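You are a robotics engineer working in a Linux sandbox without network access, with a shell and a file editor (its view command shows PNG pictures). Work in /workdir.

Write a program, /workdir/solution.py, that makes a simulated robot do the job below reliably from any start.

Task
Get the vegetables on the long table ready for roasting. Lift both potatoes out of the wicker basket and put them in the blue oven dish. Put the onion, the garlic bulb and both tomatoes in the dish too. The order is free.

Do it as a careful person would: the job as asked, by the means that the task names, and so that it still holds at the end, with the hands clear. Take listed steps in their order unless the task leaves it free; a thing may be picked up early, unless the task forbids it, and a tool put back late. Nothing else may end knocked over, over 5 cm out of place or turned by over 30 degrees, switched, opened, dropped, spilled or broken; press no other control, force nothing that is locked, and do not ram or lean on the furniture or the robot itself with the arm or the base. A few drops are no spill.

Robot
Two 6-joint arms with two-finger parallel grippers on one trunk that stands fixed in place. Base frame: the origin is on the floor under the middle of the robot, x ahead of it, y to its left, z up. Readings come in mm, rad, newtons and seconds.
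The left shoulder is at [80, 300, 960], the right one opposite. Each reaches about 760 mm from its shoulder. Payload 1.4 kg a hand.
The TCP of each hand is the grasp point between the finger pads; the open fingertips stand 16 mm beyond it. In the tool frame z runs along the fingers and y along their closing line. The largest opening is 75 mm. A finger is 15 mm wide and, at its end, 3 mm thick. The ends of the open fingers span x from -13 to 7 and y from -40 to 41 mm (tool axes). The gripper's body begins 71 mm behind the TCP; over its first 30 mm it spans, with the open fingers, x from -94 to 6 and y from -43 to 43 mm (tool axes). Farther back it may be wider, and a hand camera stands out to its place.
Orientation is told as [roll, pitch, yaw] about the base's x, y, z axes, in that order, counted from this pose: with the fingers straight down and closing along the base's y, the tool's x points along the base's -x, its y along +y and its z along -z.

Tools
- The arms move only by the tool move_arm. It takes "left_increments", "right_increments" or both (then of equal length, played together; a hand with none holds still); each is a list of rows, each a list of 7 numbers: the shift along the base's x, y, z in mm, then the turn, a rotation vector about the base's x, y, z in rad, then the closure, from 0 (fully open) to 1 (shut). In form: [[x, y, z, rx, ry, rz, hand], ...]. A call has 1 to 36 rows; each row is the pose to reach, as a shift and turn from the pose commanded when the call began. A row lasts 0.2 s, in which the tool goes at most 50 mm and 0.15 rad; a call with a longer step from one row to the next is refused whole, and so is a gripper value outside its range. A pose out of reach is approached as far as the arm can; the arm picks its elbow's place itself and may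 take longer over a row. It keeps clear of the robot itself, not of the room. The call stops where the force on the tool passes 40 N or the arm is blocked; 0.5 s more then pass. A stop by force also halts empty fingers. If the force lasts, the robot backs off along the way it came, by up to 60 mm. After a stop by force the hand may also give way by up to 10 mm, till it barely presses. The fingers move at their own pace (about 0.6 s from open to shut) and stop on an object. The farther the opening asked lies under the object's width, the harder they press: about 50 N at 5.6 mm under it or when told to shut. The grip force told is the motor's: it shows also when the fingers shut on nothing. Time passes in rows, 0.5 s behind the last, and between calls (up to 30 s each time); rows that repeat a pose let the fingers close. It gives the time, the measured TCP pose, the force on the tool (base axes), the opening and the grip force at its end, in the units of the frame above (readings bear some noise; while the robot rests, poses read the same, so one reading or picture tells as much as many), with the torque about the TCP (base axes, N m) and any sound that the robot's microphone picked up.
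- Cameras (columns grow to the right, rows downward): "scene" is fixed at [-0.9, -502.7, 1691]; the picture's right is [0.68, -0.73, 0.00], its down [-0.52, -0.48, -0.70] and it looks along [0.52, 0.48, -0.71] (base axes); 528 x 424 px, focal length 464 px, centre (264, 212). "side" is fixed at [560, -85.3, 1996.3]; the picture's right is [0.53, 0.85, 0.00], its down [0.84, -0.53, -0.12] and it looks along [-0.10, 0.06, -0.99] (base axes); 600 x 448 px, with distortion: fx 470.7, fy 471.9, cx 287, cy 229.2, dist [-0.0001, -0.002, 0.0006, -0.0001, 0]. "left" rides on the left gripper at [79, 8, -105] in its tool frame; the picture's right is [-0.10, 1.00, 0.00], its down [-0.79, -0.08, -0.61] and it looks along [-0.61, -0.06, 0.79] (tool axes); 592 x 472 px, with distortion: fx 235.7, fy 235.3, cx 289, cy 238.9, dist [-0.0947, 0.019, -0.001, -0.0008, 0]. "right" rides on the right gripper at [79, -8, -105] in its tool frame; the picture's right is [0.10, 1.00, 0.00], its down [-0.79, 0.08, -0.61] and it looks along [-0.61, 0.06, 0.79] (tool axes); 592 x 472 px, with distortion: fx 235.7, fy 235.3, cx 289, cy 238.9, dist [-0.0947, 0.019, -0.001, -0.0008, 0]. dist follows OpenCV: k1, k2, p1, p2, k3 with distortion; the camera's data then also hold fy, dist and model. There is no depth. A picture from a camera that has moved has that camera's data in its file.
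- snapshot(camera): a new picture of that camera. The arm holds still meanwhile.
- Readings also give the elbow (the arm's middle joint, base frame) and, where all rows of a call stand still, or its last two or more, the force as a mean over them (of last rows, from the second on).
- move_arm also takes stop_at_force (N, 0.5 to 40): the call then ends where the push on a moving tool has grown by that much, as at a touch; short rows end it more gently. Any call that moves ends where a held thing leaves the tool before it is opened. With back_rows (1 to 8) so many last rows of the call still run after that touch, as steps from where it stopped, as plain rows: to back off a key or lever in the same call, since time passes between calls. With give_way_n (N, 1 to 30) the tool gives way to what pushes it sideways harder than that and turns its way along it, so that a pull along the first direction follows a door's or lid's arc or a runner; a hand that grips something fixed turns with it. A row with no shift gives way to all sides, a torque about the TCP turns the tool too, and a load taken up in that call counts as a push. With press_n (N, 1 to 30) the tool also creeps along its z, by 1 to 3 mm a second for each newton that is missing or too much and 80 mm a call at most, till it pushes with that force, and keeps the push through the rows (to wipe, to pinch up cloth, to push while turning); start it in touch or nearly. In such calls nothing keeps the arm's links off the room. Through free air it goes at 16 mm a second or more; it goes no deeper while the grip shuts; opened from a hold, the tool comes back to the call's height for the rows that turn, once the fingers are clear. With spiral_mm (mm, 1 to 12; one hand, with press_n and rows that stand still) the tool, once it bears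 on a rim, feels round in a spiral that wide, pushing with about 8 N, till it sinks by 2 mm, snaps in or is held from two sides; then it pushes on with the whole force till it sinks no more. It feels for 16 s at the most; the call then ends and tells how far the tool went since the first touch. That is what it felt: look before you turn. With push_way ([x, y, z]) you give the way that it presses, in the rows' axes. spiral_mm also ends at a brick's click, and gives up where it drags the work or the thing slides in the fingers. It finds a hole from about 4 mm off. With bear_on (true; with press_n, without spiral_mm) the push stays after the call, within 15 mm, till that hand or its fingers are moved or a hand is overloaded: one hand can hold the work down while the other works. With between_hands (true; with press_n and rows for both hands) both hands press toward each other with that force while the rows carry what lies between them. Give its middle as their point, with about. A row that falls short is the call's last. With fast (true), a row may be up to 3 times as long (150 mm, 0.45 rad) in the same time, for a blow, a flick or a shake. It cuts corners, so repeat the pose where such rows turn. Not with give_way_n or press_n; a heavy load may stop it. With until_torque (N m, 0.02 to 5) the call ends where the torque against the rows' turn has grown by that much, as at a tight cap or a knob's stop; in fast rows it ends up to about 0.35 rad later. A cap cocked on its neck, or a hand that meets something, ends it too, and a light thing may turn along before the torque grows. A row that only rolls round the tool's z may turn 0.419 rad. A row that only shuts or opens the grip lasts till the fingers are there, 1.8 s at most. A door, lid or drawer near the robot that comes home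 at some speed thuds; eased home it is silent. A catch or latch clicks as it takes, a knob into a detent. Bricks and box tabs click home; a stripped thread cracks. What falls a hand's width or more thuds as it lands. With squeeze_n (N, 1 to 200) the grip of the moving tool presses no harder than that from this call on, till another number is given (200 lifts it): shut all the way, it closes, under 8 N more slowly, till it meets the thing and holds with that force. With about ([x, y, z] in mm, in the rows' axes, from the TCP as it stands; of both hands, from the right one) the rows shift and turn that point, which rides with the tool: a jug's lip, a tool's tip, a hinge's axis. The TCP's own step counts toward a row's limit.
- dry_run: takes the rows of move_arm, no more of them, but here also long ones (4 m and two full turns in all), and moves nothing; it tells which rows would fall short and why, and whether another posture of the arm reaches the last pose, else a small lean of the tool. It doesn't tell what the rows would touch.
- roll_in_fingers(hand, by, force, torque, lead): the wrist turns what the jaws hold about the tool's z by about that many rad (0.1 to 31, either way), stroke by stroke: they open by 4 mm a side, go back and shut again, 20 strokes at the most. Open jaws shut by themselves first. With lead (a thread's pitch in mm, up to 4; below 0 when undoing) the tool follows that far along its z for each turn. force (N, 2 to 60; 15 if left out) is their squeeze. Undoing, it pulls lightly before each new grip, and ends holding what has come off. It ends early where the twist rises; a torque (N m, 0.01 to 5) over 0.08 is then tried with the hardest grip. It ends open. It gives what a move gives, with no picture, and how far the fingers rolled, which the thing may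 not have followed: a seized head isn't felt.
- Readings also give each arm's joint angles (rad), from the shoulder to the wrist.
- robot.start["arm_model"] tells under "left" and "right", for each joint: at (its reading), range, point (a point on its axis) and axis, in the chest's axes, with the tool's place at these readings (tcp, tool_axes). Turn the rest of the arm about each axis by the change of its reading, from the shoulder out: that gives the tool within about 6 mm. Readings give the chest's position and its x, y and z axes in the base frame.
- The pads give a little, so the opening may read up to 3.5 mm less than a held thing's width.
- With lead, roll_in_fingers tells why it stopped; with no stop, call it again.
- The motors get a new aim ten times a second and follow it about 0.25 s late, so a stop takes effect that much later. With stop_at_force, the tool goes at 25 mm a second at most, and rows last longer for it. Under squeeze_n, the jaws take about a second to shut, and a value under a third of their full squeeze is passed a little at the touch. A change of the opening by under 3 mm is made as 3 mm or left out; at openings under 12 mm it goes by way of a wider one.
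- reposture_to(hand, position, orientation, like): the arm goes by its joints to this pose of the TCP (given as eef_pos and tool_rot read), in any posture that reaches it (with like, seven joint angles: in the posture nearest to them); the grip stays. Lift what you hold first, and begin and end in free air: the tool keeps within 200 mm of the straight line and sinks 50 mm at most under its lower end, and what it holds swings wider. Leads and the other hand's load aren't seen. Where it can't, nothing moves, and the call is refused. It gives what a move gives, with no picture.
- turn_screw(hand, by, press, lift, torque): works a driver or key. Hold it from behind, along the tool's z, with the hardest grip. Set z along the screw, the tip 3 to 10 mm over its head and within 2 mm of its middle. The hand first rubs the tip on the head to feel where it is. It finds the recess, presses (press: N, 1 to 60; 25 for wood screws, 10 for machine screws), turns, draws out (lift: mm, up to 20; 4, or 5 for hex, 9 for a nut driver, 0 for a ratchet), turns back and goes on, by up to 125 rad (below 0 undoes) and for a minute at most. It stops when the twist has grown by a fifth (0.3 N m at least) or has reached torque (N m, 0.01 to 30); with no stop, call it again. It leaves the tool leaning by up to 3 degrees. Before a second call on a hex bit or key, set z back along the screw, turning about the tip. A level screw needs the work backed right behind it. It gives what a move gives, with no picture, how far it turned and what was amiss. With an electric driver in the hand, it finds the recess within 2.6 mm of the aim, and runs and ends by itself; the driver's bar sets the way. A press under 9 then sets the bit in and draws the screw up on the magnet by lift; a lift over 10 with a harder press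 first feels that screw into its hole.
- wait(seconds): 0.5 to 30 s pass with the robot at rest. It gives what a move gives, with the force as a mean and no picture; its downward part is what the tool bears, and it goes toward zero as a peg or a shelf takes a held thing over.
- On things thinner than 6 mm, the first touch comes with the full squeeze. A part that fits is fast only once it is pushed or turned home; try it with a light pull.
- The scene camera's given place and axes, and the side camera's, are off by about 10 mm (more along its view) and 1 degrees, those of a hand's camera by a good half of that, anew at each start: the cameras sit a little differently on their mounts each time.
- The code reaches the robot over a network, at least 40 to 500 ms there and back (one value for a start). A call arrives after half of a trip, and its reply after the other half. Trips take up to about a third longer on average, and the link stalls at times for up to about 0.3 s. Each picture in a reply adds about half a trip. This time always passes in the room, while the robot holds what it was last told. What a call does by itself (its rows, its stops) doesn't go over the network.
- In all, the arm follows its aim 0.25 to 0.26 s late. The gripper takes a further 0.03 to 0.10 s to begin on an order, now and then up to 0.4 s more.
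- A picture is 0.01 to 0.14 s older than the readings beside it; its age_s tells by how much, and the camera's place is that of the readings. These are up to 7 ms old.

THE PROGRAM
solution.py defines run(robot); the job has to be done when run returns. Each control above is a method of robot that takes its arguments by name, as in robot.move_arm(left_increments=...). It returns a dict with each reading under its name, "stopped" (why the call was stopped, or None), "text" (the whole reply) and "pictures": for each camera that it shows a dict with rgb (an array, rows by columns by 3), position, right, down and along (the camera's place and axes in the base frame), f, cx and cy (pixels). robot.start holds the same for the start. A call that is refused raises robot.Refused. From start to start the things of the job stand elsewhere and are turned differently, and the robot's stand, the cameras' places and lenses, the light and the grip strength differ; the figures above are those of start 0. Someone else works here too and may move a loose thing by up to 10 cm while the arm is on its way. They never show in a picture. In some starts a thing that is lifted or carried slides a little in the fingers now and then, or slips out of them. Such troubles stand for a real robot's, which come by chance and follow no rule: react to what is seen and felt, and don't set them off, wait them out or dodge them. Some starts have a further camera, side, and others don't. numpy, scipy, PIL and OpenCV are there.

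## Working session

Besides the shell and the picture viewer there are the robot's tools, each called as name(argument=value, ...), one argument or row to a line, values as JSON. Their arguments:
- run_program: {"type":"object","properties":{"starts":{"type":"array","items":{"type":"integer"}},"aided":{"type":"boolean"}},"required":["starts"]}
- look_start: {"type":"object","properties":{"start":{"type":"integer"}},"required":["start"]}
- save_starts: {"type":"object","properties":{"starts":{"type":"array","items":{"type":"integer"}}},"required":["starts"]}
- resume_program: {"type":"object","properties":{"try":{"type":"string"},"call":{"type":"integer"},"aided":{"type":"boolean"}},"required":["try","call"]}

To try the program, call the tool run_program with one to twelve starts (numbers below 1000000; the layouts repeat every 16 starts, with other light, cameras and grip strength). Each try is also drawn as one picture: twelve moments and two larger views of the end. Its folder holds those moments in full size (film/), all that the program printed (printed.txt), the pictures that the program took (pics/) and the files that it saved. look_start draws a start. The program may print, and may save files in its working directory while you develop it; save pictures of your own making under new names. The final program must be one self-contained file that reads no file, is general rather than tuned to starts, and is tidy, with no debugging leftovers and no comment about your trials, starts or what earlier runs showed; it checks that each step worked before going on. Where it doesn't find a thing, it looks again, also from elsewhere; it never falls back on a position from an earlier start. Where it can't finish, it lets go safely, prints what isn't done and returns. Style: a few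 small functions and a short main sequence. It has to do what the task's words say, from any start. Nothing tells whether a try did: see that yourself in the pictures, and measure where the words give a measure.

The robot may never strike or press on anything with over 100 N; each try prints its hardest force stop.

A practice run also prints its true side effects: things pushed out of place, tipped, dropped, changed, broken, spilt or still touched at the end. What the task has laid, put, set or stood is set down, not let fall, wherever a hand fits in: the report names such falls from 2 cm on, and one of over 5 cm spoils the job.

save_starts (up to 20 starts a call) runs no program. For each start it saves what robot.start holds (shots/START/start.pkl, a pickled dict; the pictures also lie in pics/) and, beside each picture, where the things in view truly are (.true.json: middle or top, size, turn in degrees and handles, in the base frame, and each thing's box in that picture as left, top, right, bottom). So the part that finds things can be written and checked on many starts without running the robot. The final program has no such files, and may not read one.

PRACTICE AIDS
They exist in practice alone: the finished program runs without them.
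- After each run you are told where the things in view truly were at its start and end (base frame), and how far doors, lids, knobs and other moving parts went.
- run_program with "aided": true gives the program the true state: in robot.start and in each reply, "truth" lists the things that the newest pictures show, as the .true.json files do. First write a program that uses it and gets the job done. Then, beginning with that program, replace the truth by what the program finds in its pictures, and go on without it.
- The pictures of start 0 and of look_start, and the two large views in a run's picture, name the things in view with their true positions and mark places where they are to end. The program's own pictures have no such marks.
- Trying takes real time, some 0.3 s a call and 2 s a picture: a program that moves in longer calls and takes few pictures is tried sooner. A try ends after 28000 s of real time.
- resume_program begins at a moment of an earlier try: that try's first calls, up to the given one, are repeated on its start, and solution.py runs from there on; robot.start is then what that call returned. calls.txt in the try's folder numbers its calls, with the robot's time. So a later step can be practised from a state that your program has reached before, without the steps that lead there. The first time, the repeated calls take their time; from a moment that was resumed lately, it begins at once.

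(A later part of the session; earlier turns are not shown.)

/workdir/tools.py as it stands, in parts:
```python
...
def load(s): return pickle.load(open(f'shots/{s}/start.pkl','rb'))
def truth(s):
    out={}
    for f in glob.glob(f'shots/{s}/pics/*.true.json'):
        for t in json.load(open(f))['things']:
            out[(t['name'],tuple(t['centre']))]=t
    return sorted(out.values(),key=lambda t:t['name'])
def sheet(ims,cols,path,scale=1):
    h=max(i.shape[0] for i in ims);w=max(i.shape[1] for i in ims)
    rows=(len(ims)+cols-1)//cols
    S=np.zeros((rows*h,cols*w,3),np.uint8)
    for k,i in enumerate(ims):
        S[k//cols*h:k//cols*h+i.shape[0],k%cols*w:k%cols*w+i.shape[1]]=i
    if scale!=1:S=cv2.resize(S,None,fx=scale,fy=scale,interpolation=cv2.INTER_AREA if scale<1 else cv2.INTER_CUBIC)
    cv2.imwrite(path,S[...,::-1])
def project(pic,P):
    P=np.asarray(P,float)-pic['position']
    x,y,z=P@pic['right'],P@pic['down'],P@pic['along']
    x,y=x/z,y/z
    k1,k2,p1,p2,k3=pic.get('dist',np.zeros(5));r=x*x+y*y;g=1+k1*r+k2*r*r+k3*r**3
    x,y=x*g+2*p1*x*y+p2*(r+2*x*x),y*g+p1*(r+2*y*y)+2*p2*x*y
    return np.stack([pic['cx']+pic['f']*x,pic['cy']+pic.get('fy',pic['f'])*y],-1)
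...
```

View /workdir/v/a.png

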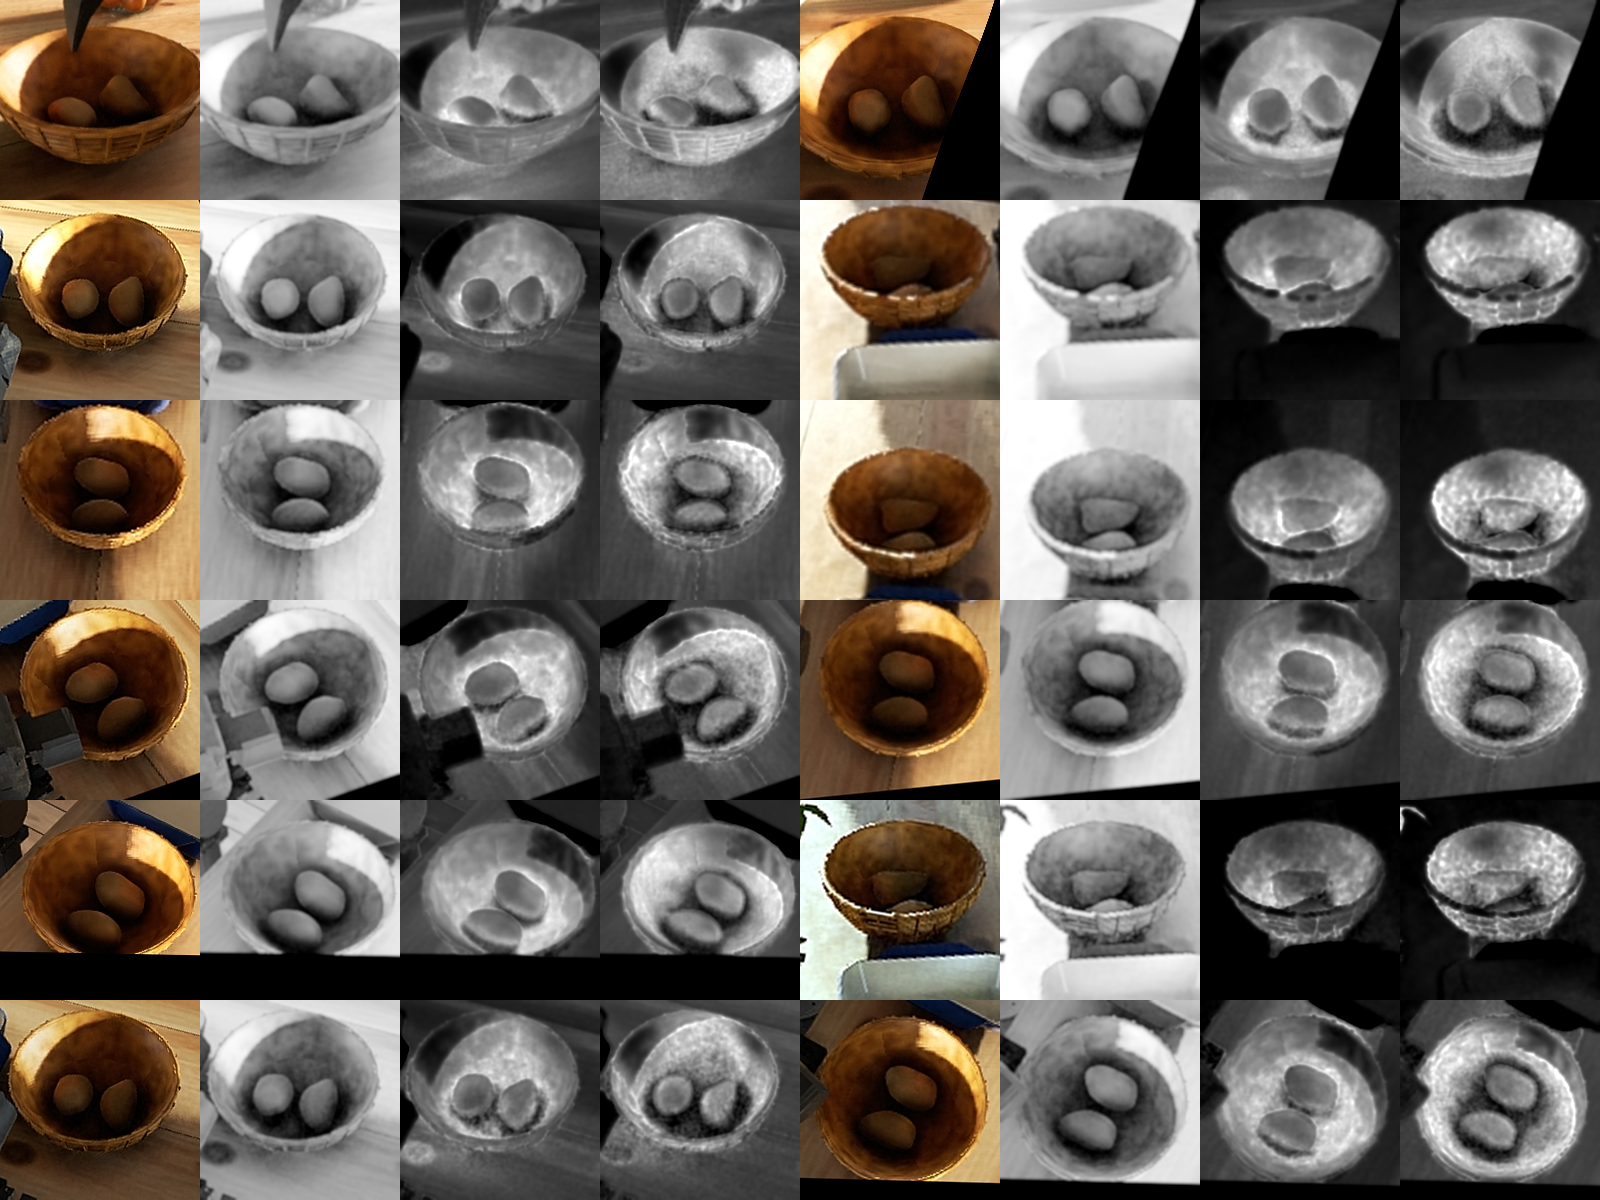

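```bash
cd /workdir; python3 -c "
from tools import *
for s in (0,1,4,5,9):
    m=load(s)['arm_model']['left'];print(m['point'][0],m['at'],load(s)['left_tool_rot'])
ims=[load(s)['pictures'][c]['rgb'][170:400,90:490] for s in range(10) for c in ('left','right')]
sheet(ims,4,'v/a.png')
"
cat > base.py <<'E'
import numpy as np, pickle, time
from scipy.spatial.transform import Rotation as Rot
np.set_printoptions(precision=2,suppress=True,linewidth=200)
R0=np.diag([-1.,1,-1])
class Arm:
    def __init__(s,robot,side):
        s.r=robot;s.side=side;s.read(robot.start);s.grip=0
        s.base=np.array([60,300. if side=='left' else -300.,960])
    def read(s,d):
        s.d=d
        s.p=np.array(d[s.side+'_eef_pos'],float);s.R=Rot.from_euler('xyz',d[s.side+'_tool_rot']).as_matrix()@R0
    def ok(s,p,R):
        w=p+R@[-44,0,-166.3]-s.base;r=np.hypot(w[0],w[1]);z=R[:,2]
        phi=np.arctan2((z[0]*w[0]+z[1]*w[1])/r,-z[2])
        a,b=r-20-74*np.sin(phi),w[2]+74*np.cos(phi);d=np.hypot(a,b)
        th=np.arctan2(a,b)+np.arccos(np.clip((d*d+252.2**2-264**2)/(2*d*252.2),-1,1))
        return d<503 and np.pi-phi-th-.24<1.48
    def lean(s,p,R):
        o=p-s.base;ax=np.array([o[1],-o[0],0])/np.hypot(o[0],o[1])
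        for t in np.radians(np.arange(0,80)):
            Q=Rot.from_rotvec(ax*t).as_matrix()@R
            if s.ok(p,Q):return Q
        return R
    def ori(s,p,tilt,roll=0,swing=0):
        az=np.degrees(np.arctan2(p[1]-s.base[1],p[0]-s.base[0]))
        return Rot.from_euler('z',az,degrees=True).as_matrix()@Rot.from_euler('YXZ',[-tilt,swing,roll],degrees=True).as_matrix()@R0
    def go(s,p,R,step=30,**kw):
        p=np.array(p,float);R=s.lean(p,R)
        dp=p-s.p;w=Rot.from_matrix(R@s.R.T).as_rotvec()
        n=int(max(np.linalg.norm(dp)/step,np.linalg.norm(w)/.09))+1
        rows=[]
        for k in range(1,n+1):
            Q=s.lean(s.p+dp*k/n,Rot.from_rotvec(w*k/n).as_matrix()@s.R)
            rows.append([*(dp*k/n),*Rot.from_matrix(Q@s.R.T).as_rotvec(),s.grip])
        d=s.r.move_arm(**{s.side+'_increments':rows},**kw);s.read(d)
        print(s.side,'to',np.array(p),'tilt %.0f'%np.degrees(np.arccos(-R[2,2])),'err',s.p-p,np.degrees(Rot.from_matrix(s.R@R.T).as_rotvec()),d['stopped'],d[s.side+'_ft_force'],d['t'],[ (k,v) for k,v in d.items() if 'reach' in k])
        return d
E
cat base.py > solution.py; cat >> solution.py <<'E'
def run(robot):
    log=[]
    def snap(c,tag):
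        d=robot.snapshot(camera=c);log.append((tag,c,d,L.d,R.d));return d
    L,R=Arm(robot,'left'),Arm(robot,'right')
    for a in (L,R):
        a.go(a.p+[0,0,140],a.R)
    L.go([380,130,1070],L.ori([380,130],10,-60));R.go([380,-130,1070],R.ori([380,-130],10,-20))
    for c in ('left','right'):snap(c,'hands')
    R.go([380,-90,1120],R.ori([380,-90],20,60,40));L.go([380,110,1070],L.ori([380,110],10,25))
    for c in ('left','right'):snap(c,'hands')
    L.go([380,110,1070],L.ori([380,110],10,90))
    for c in ('right',):snap(c,'hands')
    L.go([380,110,1070],L.ori([380,110],10,-60))
    for c in ('right',):snap(c,'hands')
    R.go([380,-400,1070],R.ori([380,-400],10))
    L.go([380,500,1070],L.ori([380,500],10))
    for a,pts in ((L,[([500,540],20,0),([600,540],45,0),([650,520],60,0),([670,520],72,0),([600,540],40,45)]),(R,[([500,-580],20,0),([600,-580],45,0),([670,-560],72,0)])):
        for xy,t,r in pts:
            o=a.ori(xy,t,r)
            a.go([*xy,1010],o);a.go([*xy,990],o)
            d=a.go([*xy,900],o,step=5,stop_at_force=6);print('   TOUCH',a.p,'tip low',min((a.p+a.R@[x,y,16])[2] for x in(-13,7) for y in (-40,40)),'cam',(a.p+a.R@[79,0,-105])[2]);print(d['text'] if t==20 else '')
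            snap(a.side,'touch')
            a.go([*xy,1010],o)
    pickle.dump(log,open('log.pkl','wb'))
E
```

```text
[60.0, 300.0, -40.9] [0.00541, 0.1398, 0.0, 2.06647, 0.93497, 1.57638, -0.00454] [0.005, 0.0, -0.011]
[60.0, 300.0, -40.9] [-0.26878, 0.12741, 0.0, 2.07816, 0.93078, 1.5776, -0.28065] [0.009, -0.003, -0.012]
[60.0, 300.0, -40.9] [-0.26896, 0.12689, 0.0, 2.07799, 0.93131, 1.58074, -0.27978] [0.01, -0.002, -0.01]
[60.0, 300.0, -40.9] [0.00768, 0.45902, 0.0, 1.60989, 1.08629, 1.57725, -0.00384] [0.007, 0.014, -0.012]
[60.0, 300.0, -40.9] [-0.00454, 0.1384, 0.0, 2.06542, 0.93846, 1.56329, -0.00593] [-0.007, 0.0, -0.002]
```

View /workdir/v/a.png

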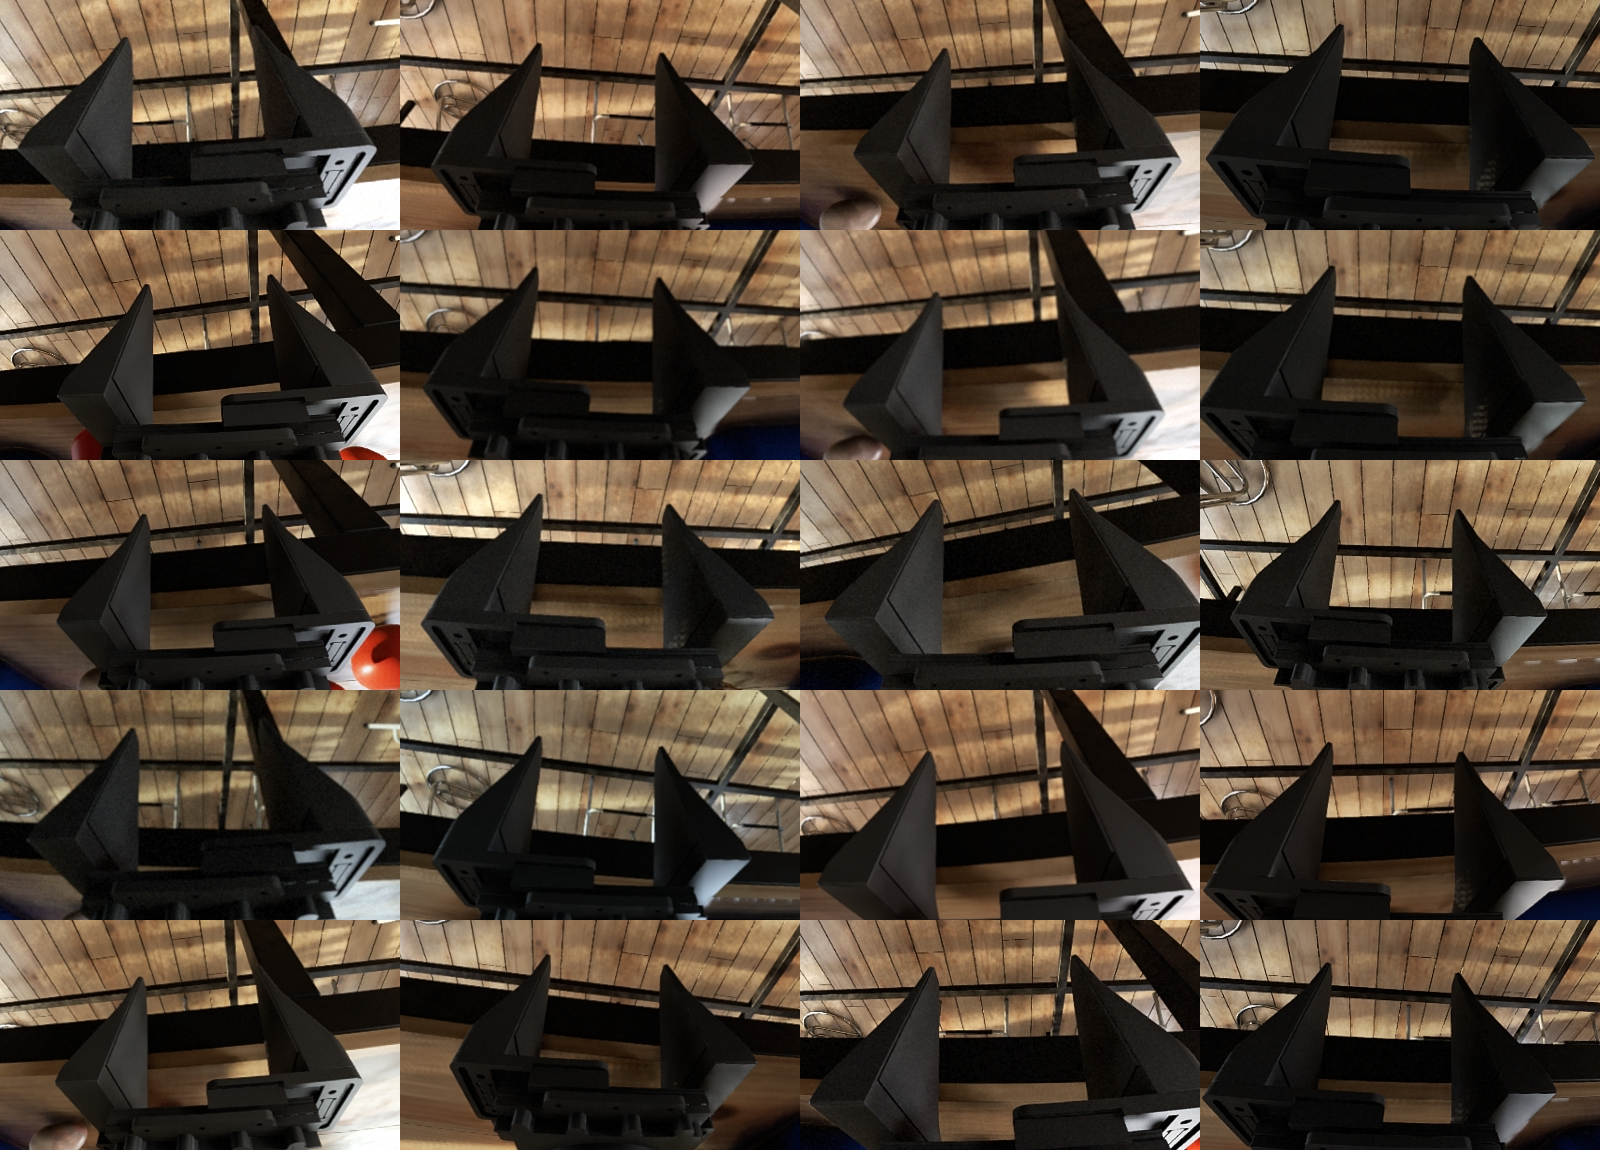

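run_program(
  starts=[1],
  aided=true,
)

```text
start 1: the program ran to its end; ended at 87 s after 56 calls; force stops 0; side effects: none; picture: runs/003_start1/film.png
truly, at the start (base frame, mm): potato middle [508.0, -299.0, 933.0], turned 176.0 degrees; oven dish middle [490.0, -30.0, 935.0], turned -90.0 degrees; potato middle [511.0, -362.0, 934.0], turned 177.0 degrees; onion middle [550.0, 220.0, 932.0], turned 180.0 degrees; garlic bulb middle [430.0, 220.0, 925.0], turned 180.0 degrees; tomato middle [448.0, 416.0, 928.0], turned -173.0 degrees; tomato middle [485.0, 318.0, 928.0], turned 124.0 degrees; fruit basket middle [510.0, -330.0, 948.0], turned 180.0 degrees
truly, at the end (base frame, mm): potato middle [508.0, -299.0, 933.0], turned 176.0 degrees; oven dish middle [490.0, -30.0, 935.0], turned -90.0 degrees; potato middle [511.0, -362.0, 934.0], turned 177.0 degrees; onion middle [550.0, 220.0, 932.0], turned 180.0 degrees; garlic bulb middle [430.0, 220.0, 925.0], turned 180.0 degrees; tomato middle [448.0, 416.0, 928.0], turned -173.0 degrees; tomato middle [485.0, 318.0, 928.0], turned 124.0 degrees; orange middle [895.0, -557.0, 947.0], turned -101.0 degrees; orange middle [918.0, -611.0, 946.0], turned -13.0 degrees; orange middle [917.0, -499.0, 956.0], turned -162.0 degrees; fruit basket middle [510.0, -330.0, 948.0], turned 180.0 degrees; glass bowl middle [950.0, -560.0, 960.0], turned -180.0 degrees; orange middle [974.0, -522.0, 944.0], turned 157.0 degrees; orange middle [981.0, -601.0, 945.0], turned 21.0 degrees; orange middle [1020.0, -557.0, 958.0], turned 107.0 degrees; tall vase middle [850.0, 190.0, 1055.0], turned 180.0 degrees
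ne, as far along as the tool got [-4.4, 3.8, -3.1] 75.2 []
   TOUCH [ 499.3 -581.   988.6] tip low 971.1804843983547 cam 1044.779222408663
t: 75.2
left_eef_pos: [600.7, 539.3, 997.5]
left_tool_rot: [-0.539, -0.472, 1.337]
left_ft_force: [-1.1, -0.2, -0.4]
left_moment: [0.03, 0.01, 0.03]
left_grip_width: 74.9
left_grip_force: 0.0
left_joint angles: [-0.478, 0.848, 0.0, 0.695, 0.899, 1.529, 0.74]
left_elbow: [253.8, 400.0, 1133.9]
right_eef_pos: [499.3, -581.0, 988.6]
right_tool_rot: [0.0, -0.484, -0.569]
right_ft_force: [-4.4, 3.8, -3.1]
right_moment: [-0.03, -0.02, 0.03]
right_grip_width: 74.9
right_grip_force: 0.0
right_joint angles: [-0.569, 0.794, 0.0, 0.707, 1.157, 1.571, 0.0]
right_elbow: [236.0, -412.0, 1145.0]
right joints allow a turn about the tool's z of: [2.094, -2.094]
chest position: [0.0, 0.0, 959.9]
chest axes: [[1.0, 0.0, 0.0], [0.0, 1.0, 0.0], [0.0, 0.0, 1.0]]
stopped in row 2 (right hand): the force on the tool changed by as much as was asked; the commanded pose now lies on the row's line, as far along as the tool got
right to [ 500. -580. 1010.] tilt 31 err [ 1.3 -1.9 -8.5] [ 0.89  1.2  -0.24] None [7.2, -3.6, 0.9] 76.5 []
right to [ 600. -580. 1010.] tilt 48 err [-1.6 -2.6 17.1] [-0.65 -1.81 -0.19] None [2.7, -2.3, 3.6] 78.0 []
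right to [ 600. -580.  990.] tilt 46 err [0.  0.1 0.7] [-0.07 -0.3  -0.18] None [0.4, -1.4, 3.1] 79.2 []
right to [ 600. -580.  900.] tilt 45 err [-0.4  0.3 95.1] [-0.47 -1.08 -0.18] stopped in row 2 (right hand): the force on the tool changed by as much as was asked; the commanded pose now lies on the row's line, as far along as the tool got [-7.2, 3.1, -2.0] 80.3 []
   TOUCH [ 599.6 -579.7  995.1] tip low 978.915726305749 cam 1010.8004625796312

right to [ 600. -580. 1010.] tilt 48 err [  0.8   0.  -12.4] [0.54 1.38 0.14] None [6.8, -3.2, 2.3] 81.6 []
right to [ 670. -560. 1010.] tilt 72 err [ 0.8 -1.4  0.2] [0.03 0.21 0.23] None [6.7, -3.5, 1.7] 83.6 []
right to [ 670. -560.  990.] tilt 72 err [ 0.5 -0.1  6.8] [-0.34 -0.5   0.19] None [9.2, -3.7, 1.4] 84.6 []
right to [ 670. -560.  900.] tilt 72 err [-0.2  1.6 90.3] [-0.2  -0.12  0.25] stopped in row 2 (right hand): the force on the tool changed by as much as was asked; the commanded pose now lies on the row's line, as far along as the tool got [-2.8, 1.9, -0.1] 85.8 []
   TOUCH [ 669.8 -558.4  990.3] tip low 978.6445932854064 cam 947.1946108547377

right to [ 670. -560. 1010.] tilt 72 err [ -0.5   1.6 -11. ] [ 0.51  0.63 -0.38] None [-5.1, 2.0, -3.4] 87.2 []
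```

```bash
cd /workdir; grep -E "^(left|right) to|TOUCH" runs/003_start1/printed.txt | cut -c1-170 | head -40; python3 -c "
from tools import *
log=pickle.load(open('runs/003_start1/log.pkl','rb'))
ims=[d['pictures'][c]['rgb'] for t,c,d,_,_ in log]
sheet(ims[:6],3,'v/a.png')
"
```

```text
left to [ 293.1  378.1 1024.5] tilt 1 err [-1.1 -0.6 -5.5] [-0.21  0.6  -0.11] None [-0.8, -0.1, -3.0] 1.7 []
right to [ 292.4 -377.6 1024.5] tilt 1 err [ 1.2  0.6 -3.2] [ 0.15  0.37 -0.06] None [-0.5, 0.7, -1.6] 3.5 []
left to [ 380.  130. 1070.] tilt 14 err [0.1 3.7 6.4] [-0.66 -0.32  0.64] None [-2.4, 2.4, -2.2] 7.8 []
right to [ 380. -130. 1070.] tilt 16 err [-1.4 -1.5  5.6] [ 0.35 -0.48 -0.06] None [5.3, 2.7, 4.5] 10.5 []
right to [ 380.  -90. 1120.] tilt 49 err [-1.1  1.2 -2.2] [-0.39 -0.77 -0.62] None [-7.5, -0.1, -6.5] 15.9 []
left to [ 380.  110. 1070.] tilt 17 err [ 0.7 -3.   0.5] [ 0.32 -0.48 -1.21] None [0.4, -0.5, 1.7] 19.9 []
left to [ 380.  110. 1070.] tilt 13 err [ 0.3 -0.7 -4. ] [-0.01  0.2   0.  ] None [3.5, -1.0, 3.9] 23.8 []
left to [ 380.  110. 1070.] tilt 15 err [ 1.2 -1.2 -0.9] [-0.05  1.08  1.34] None [3.9, -3.2, 2.0] 30.9 []
right to [ 380. -400. 1070.] tilt 15 err [1.3 3.5 0.1] [ 0.24 -1.1   0.6 ] None [-5.0, 1.7, -4.4] 36.8 []
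left to [ 380.  500. 1070.] tilt 18 err [-2.4  1.7  4.8] [ 1.31 -0.06 -1.16] None [-7.3, -5.3, -6.4] 42.4 []
left to [ 500.  540. 1010.] tilt 27 err [-0.9 -0.2  1. ] [-0.38  0.26  0.56] None [-1.8, -1.0, -0.7] 44.2 []
left to [500. 540. 990.] tilt 24 err [0.9 0.4 2.5] [-0.09 -0.38  0.38] None [2.6, 1.1, 1.8] 45.2 []
left to [500. 540. 900.] tilt 20 err [ 1.2 -0.1 92.5] [ 1.89 -3.86  0.41] stopped in row 1 (left hand): the force on the tool changed by as much as was asked; the command
   TOUCH [501.2 539.9 992.5] tip low 974.8912086293254 cam 1055.7001937648768
left to [ 500.  540. 1010.] tilt 27 err [ 1.3  0.3 -7.6] [-0.85  1.12  0.11] None [11.7, 5.7, 3.6] 47.4 []
left to [ 600.  540. 1010.] tilt 45 err [-4.4 -1.   8.9] [ 0.48 -0.89 -0.16] None [0.6, 0.6, 2.2] 49.0 []
left to [600. 540. 990.] tilt 45 err [ 1.6 -0.3  0.3] [ 0.34 -0.26 -0.15] None [-9.4, -4.3, -3.4] 50.1 []
left to [600. 540. 900.] tilt 45 err [ 1.1 -0.4 87.5] [ 0.22 -0.   -0.27] stopped in row 2 (left hand): the force on the tool changed by as much as was asked; the command
   TOUCH [601.1 539.6 987.5] tip low 971.1057060607668 cam 1005.6754150330918
left to [ 600.  540. 1010.] tilt 45 err [ 1.9  1.9 13. ] [ 0.59 -0.84 -0.04] None [2.9, 1.1, 1.5] 52.6 []
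left to [ 650.  520. 1010.] tilt 60 err [  0.    0.5 -17.6] [-0.81  2.16  0.12] None [12.0, 4.4, 3.0] 54.0 []
left to [650. 520. 990.] tilt 60 err [ 0.1  0.  -0.8] [-0.05  0.3   0.05] None [7.2, 2.0, 1.4] 55.0 []
left to [650. 520. 900.] tilt 60 err [ 0.4 -0.4 86.2] [ 0.12 -0.07  0.1 ] stopped in row 2 (left hand): the force on the tool changed by as much as was asked; the command
   TOUCH [650.4 519.6 986.2] tip low 972.0967352891632 cam 970.0486853652969
left to [ 650.  520. 1010.] tilt 60 err [ -1.1  -1.2 -11.2] [-0.16  0.01 -0.19] None [-7.0, -2.2, -3.5] 57.5 []
left to [ 670.  520. 1010.] tilt 72 err [1.8 2.1 4.3] [-0.03 -0.03  0.11] None [12.0, 3.0, 1.5] 58.8 []
left to [670. 520. 990.] tilt 72 err [-0.9 -1.3  1.9] [ 0.07 -0.18 -0.07] None [-2.2, -0.7, -1.2] 59.8 []
left to [670. 520. 900.] tilt 72 err [ 0.6  0.4 71.5] [ 0.45 -1.26 -0.07] stopped in row 10 (left hand): the force on the tool changed by as much as was asked; the comman
   TOUCH [670.6 520.4 971.5] tip low 960.2064456238642 cam 925.9218440485065
left to [ 670.  520. 1010.] tilt 72 err [ -1.2   0.1 -17.3] [-0.5   1.38 -0.07] None [-0.1, 0.1, -2.8] 64.1 []
left to [ 600.  540. 1010.] tilt 42 err [ 0.8 -2.1 21.8] [ 1.59 -1.37  0.3 ] None [0.1, -0.1, 1.1] 67.0 []
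left to [600. 540. 990.] tilt 40 err [ 0.  -1.1  3.8] [0.05 0.17 0.07] None [-6.5, -2.7, -1.7] 68.2 []
left to [600. 540. 900.] tilt 40 err [-0.4 -1.1 96.2] [-0.09  0.31  0.12] stopped in row 2 (left hand): the force on the tool changed by as much as was asked; the command
   TOUCH [599.6 538.9 996.2] tip low 962.6839211226725 cam 1041.3048233555921
left to [ 600.  540. 1010.] tilt 42 err [  0.9  -0.2 -11.6] [-0.92  1.57 -0.05] None [10.3, 3.9, 3.9] 70.6 []
right to [ 500. -580. 1010.] tilt 31 err [0.9 4.5 4.9] [-0.26 -0.04  0.78] None [-10.1, 7.2, -5.9] 72.9 []
right to [ 500. -580.  990.] tilt 28 err [ 0.4 -0.6 -0.6] [-0.1  -0.16 -0.02] None [-12.4, 8.0, -5.5] 74.0 []
right to [ 500. -580.  900.] tilt 20 err [-0.7 -1.  88.6] [-4.16 -6.52 -0.13] stopped in row 2 (right hand): the force on the tool changed by as much as was asked; the co
   TOUCH [ 499.3 -581.   988.6] tip low 971.1804843983547 cam 1044.779222408663
right to [ 500. -580. 1010.] tilt 31 err [ 1.3 -1.9 -8.5] [ 0.89  1.2  -0.24] None [7.2, -3.6, 0.9] 76.5 []
```

View /workdir/v/a.png

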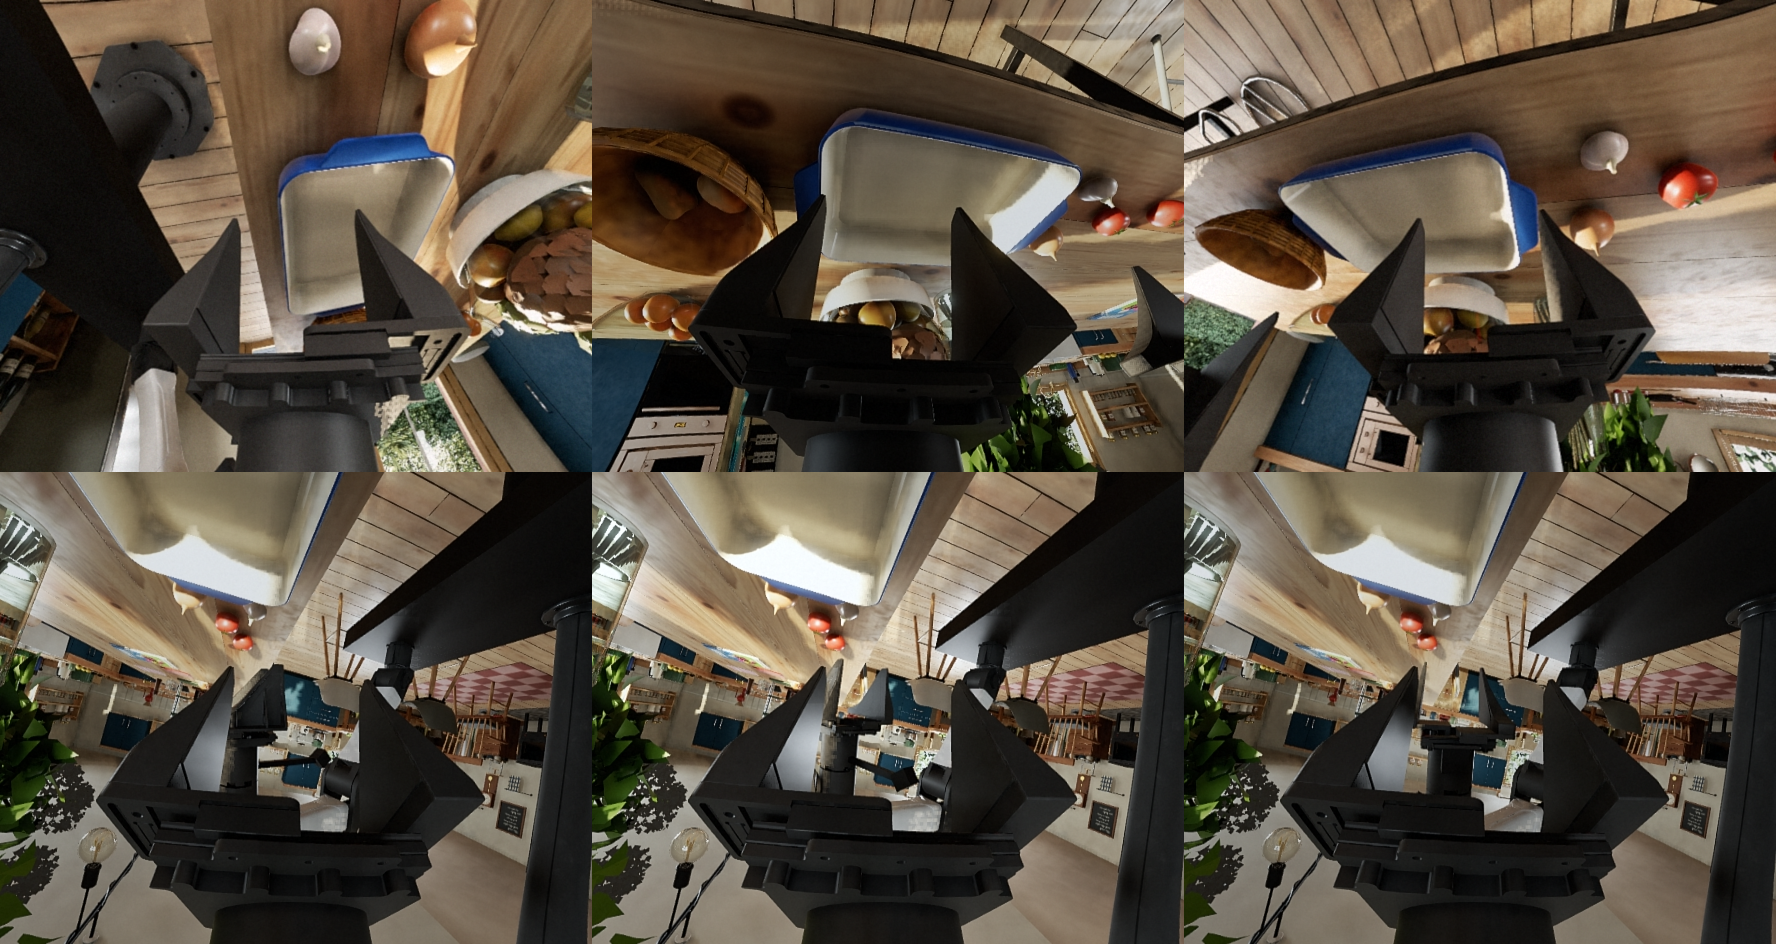

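```bash
cd /workdir; python3 -c "
from tools import *
from scipy.spatial.transform import Rotation as Rot
log=pickle.load(open('runs/003_start1/log.pkl','rb'))
ims=[]
for i in (3,4,5):
    t,c,d,L,R=log[i];pic=d['pictures'][c]
    p=np.array(L['left_eef_pos']);Rm=Rot.from_euler('xyz',L['left_tool_rot']).as_matrix()@np.diag([-1.,1,-1])
    s=np.linspace(-130,130,520)
    ax=Rm[:,0] if i<5 else Rm[:,1]
    P=p+s[None,:,None]*ax+(s[:,None,None]-90)*Rm[:,2]
    uv=project(pic,P).astype(np.float32);im=cv2.remap(pic['rgb'],uv[...,0],uv[...,1],cv2.INTER_CUBIC)
    im=(255*(im/255.)**.5).astype(np.uint8)
    for k in range(20,520,40): im[k,::6]=255;im[::6,k]=255
    cv2.circle(im,(260,440),4,(255,0,0),-1)
    if i<5:cv2.circle(im,(260+158,440-210),4,(255,0,0),-1)
    ims.append(im)
for s,name,z in ((0,'dish',965),(3,'dish',965),(0,'basket',990)):
    pic=load(s)['pictures']['side'];c=[t for t in truth(s) if name in t['name']][0]['centre']
    g=np.linspace(-195,195,520)
    P=np.stack(np.broadcast_arrays(c[0]+g[:,None],c[1]+g[None,:],z),-1)
    uv=project(pic,P).astype(np.float32);im=cv2.remap(pic['rgb'],uv[...,0],uv[...,1],cv2.INTER_CUBIC)
    for k in np.arange(-150,151,50): k=int(260+k/.75);im[k,::6]=255;im[::6,k]=255
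    ims.append(im)
sheet(ims,3,'v/a.png')
"
```

```text
(no output)
```

View /workdir/v/a.png

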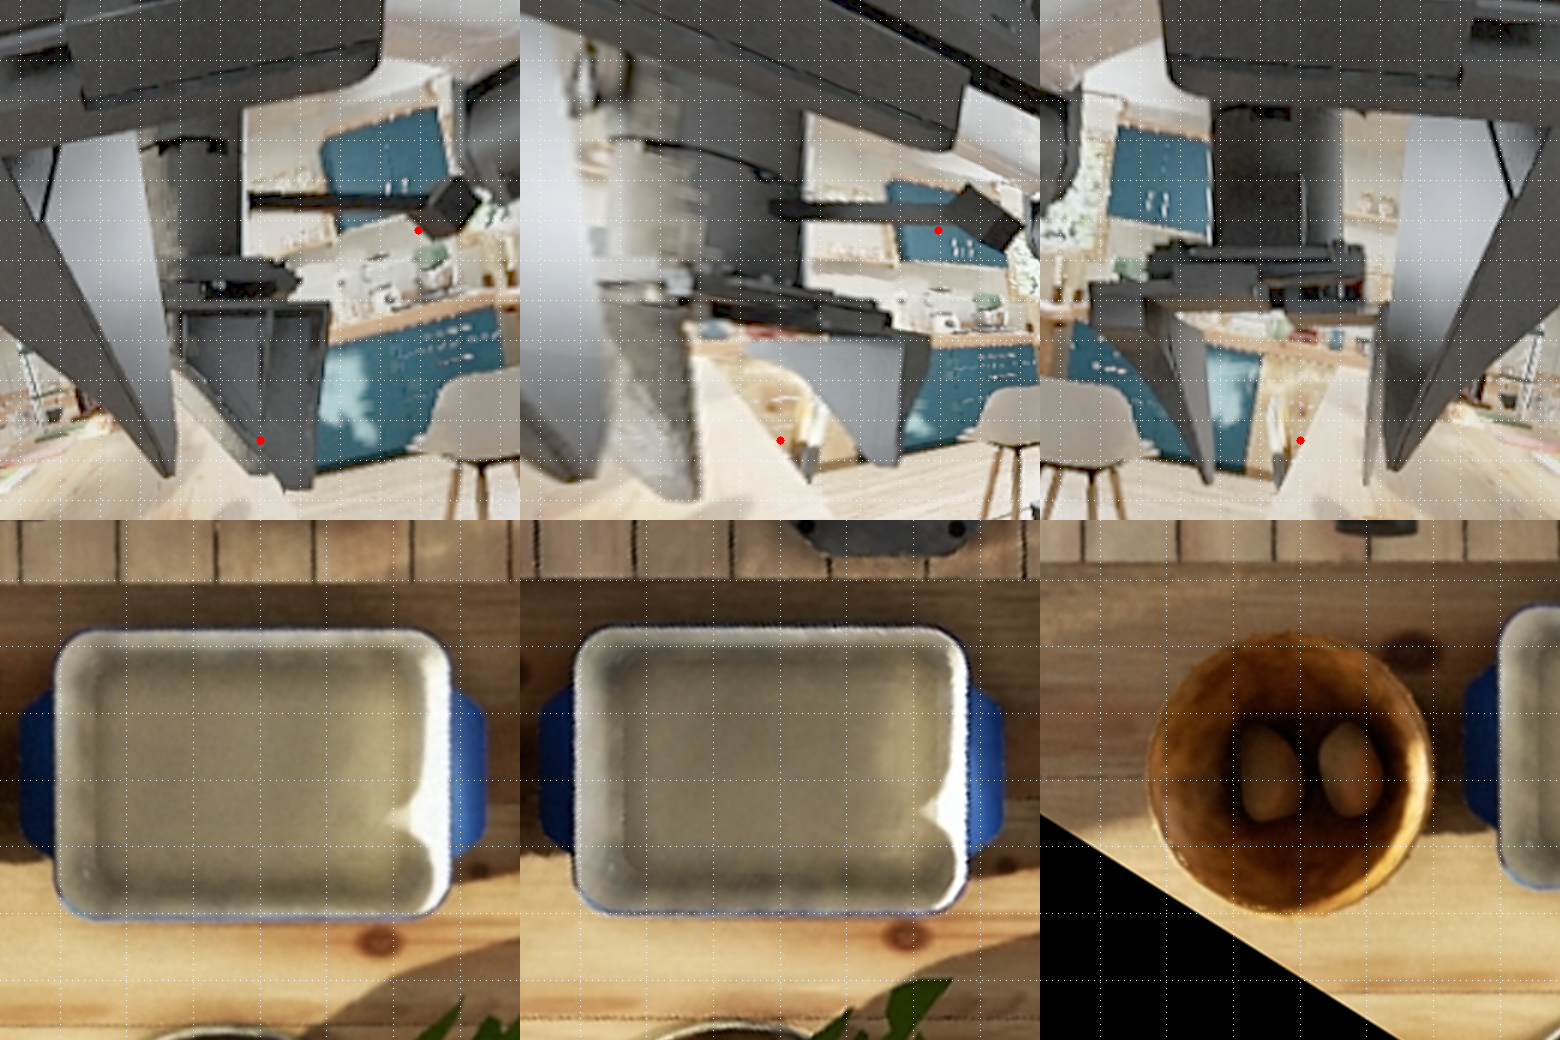

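```bash
cd /workdir; cat > vis0.py <<'E'
import numpy as np, cv2
from scipy.optimize import least_squares
from scipy.spatial.transform import Rotation as Rot
def unit(v): return v/np.linalg.norm(v,axis=-1,keepdims=True)
class View:
    def __init__(s,pic):
        s.pic=pic;s.origin=np.array(pic['position'],float);s.axes=np.array([pic['right'],pic['down'],pic['along']])
        l=np.log(cv2.GaussianBlur(pic['rgb'].astype(np.float32),(0,0),1.0)+12)
        s.col=np.dstack([l.mean(2),l[...,0]-l[...,1],l[...,1]-l[...,2]])
        w=s.col*np.float32([1,2,1.5])
        g=(cv2.Sobel(w,-1,1,0)+1j*cv2.Sobel(w,-1,0,1))/8
        p=(abs(g)**2).sum(2)
        e=(g*g).sum(2)/(p*.5+cv2.GaussianBlur(p,(0,0),3)+.015**2)
        s.edge=np.dstack([e.real,e.imag]).astype(np.float32)
    def px(s,P):
        x,y,z=np.moveaxis((P-s.origin)@s.axes.T,-1,0)
        x,y=x/z,y/z;pic=s.pic
        k1,k2,p1,p2,k3=pic.get('dist',np.zeros(5));r=x*x+y*y;g=1+k1*r+k2*r*r+k3*r**3
        x,y=x*g+2*p1*x*y+p2*(r+2*x*x),y*g+p1*(r+2*y*y)+2*p2*x*y
        return pic['cx']+pic['f']*x+1j*(pic['cy']+pic.get('fy',pic['f'])*y)
    def at(s,im,q):
        q2=q.reshape(-1,q.shape[-1])
        return cv2.remap(im,q2.real.astype(np.float32),q2.imag.astype(np.float32),cv2.INTER_LINEAR).reshape(q.shape+im.shape[2:])
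    def resp(s,q,n):
        e=s.at(s.edge,q);return ((e[...,0]+1j*e[...,1])*np.conj(n*n)).real
A=np.linspace(0,2*np.pi,48,endpoint=False)
def rrect(a=148.5,b=107.5,r=30,n=120):
    pts=[]
    for k,(sx,sy) in enumerate(((1,1),(-1,1),(-1,-1),(1,-1))):
        t=np.linspace(0,np.pi/2,12)+k*np.pi/2
        pts+=list(np.c_[sx*(b-r)+r*np.cos(t),sy*(a-r)+r*np.sin(t)])
    pts=np.array(pts+pts[:1]);d=np.r_[0,np.cumsum(np.linalg.norm(np.diff(pts,axis=0),axis=1))]
    u=np.linspace(0,d[-1],n,endpoint=False)
    return np.c_[np.interp(u,d,pts[:,0]),np.interp(u,d,pts[:,1]),0*u]
def ellipsoid(eye,c,radii,yaw=0):
    M=Rot.from_euler('z',yaw).as_matrix()*radii
    e=np.linalg.solve(M,eye-c);d=np.linalg.norm(e);w=e/d
    u=unit(np.cross(w,[.01,1,.02]));v=np.cross(w,u)
    return c+(w/d+np.sqrt(1-1/d**2)*(np.cos(A)[:,None]*u+np.sin(A)[:,None]*v))@M.T
def normals(q):
    t=np.roll(q,-1,-1)-np.roll(q,1,-1);return 1j*t/abs(t)
def refine(view,shapes,p0,sig,widths=(25,15,8,4,3)):
    p=np.array(p0,float)
    for w in widths:
        qs=[view.px(P) for P in shapes(p)];n=np.concatenate([normals(q) for q in qs]);q=np.concatenate(qs)
        o=np.arange(-w,w+.1,.5)
        r=view.resp(q[:,None]+n[:,None]*o,n[:,None])*np.exp(-.5*(o/w)**2)
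        t=q+n*o[r.argmax(1)];wt=np.clip(r.max(1)-.2,0,1)
        f=lambda x:np.r_[wt*((np.concatenate([view.px(P) for P in shapes(x)])-t)*np.conj(n)).real/(w/4),(x-p0)/sig]
        p=least_squares(f,p,loss='cauchy',x_scale=sig).x
    return p,np.mean(r.max(1)),t,wt
E
cat > t1.py <<'E'
from tools import *; from vis0 import *
RAD={'tomato':[27.5,27.5,23],'onion':[30,30,27],'garlic bulb':[24.5,24.5,20]}
ims=[]
for run,s,idx in (('002_start0',0,(5,6,10,11,13,14,16)),('003_start1',1,(0,1,2,3))):
  log=pickle.load(open(f'runs/{run}/log.pkl','rb'));T=truth(s)
  for i in idx:
    c=log[i][1];pic=log[i][2]['pictures'][c];v=View(pic)
    dish=np.array([t for t in T if 'dish' in t['name']][0]['centre'])+[0,0,30]
    bask=np.array([t for t in T if 'basket' in t['name']][0]['centre'])+[0,0,38]
    def shapes(p):
        R=Rot.from_rotvec(p[3:]).as_matrix();eye=v.origin+p[:3]
        out=[rrect()+dish,bask+101*np.c_[np.cos(A),np.sin(A),0*A]]+[ellipsoid(eye,np.array(t['centre']),RAD[t['name']]) for t in T if t['name'] in RAD]
        return [(P-eye)@R+v.origin for P in out]
    best=None
    for k in range(12):
        p0=np.r_[0,0,0,np.random.RandomState(k).randn(3)*.035*(k>0)]
        r=refine(v,shapes,p0,np.r_[10,10,10,.1,.1,.1],(14,8,4,3))
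        if best is None or r[1]>best[1]:best=r
    p,sc,t,wt=best
    print(s,c,pic['position'],'shift',p[:3],'rot',np.degrees(p[3:]),round(sc,2))
    im=pic['rgb'].copy()
    for P in shapes(p):
        for q in v.px(P):
            if abs(q)<2000:cv2.circle(im,(int(q.real),int(q.imag)),1,(0,255,0),-1)
    for P in shapes(p*0):
        for q in v.px(P):
            if abs(q)<2000:cv2.circle(im,(int(q.real),int(q.imag)),1,(255,0,255),-1)
    ims.append(im[:330])
sheet(ims,3,'v/a.png')
E
time python3 t1.py
```

```text
0 left [ 300.2  209.8 1158. ] shift [ 7.817 -0.777 10.272] rot [0.471 0.209 0.871] 0.68
0 left [ 400.1  307.  1110.2] shift [0.651 2.869 6.409] rot [ 0.276 -0.921  0.401] 0.54
0 right [ 315.5 -307.6 1141.3] shift [-5.849  0.777 -1.584] rot [ 0.544 -1.793 -0.276] 0.4
0 right [ 305.5 -307.9 1167.5] shift [-8.674 -0.394 -1.949] rot [ 0.694 -1.584 -0.169] 0.48
0 right [ 301.  -210.1 1158.7] shift [ -0.793 -10.239   1.464] rot [ 1.349 -1.415  0.834] 0.59
0 right [ 399.8 -306.9 1111.7] shift [-12.033   2.219  -8.009] rot [ 0.448 -2.821 -0.455] 0.36
0 right [ 427.3 -236.4 1127.7] shift [-11.88    5.458  -5.9  ] rot [-0.089 -2.523 -0.91 ] 0.24
1 left [ 361.7  225.3 1168.7] shift [1.217 9.527 7.031] rot [ 0.641  2.747 -0.864] 0.58
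1 right [ 277.8 -162.8 1153.7] shift [ 9.6   -3.753 -2.895] rot [ 0.658  0.143 -2.022] 0.63
1 left [ 278.8  138.4 1147.8] shift [ 0.281  0.703 10.026] rot [-0.234  2.708 -0.525] 0.69
1 right [ 407.3 -217.5 1131.2] shift [-3.554  4.949  9.397] rot [-0.581  1.796 -1.525] 0.48
real	0m23.728s
user	0m23.512s
sys	0m0.256s
```

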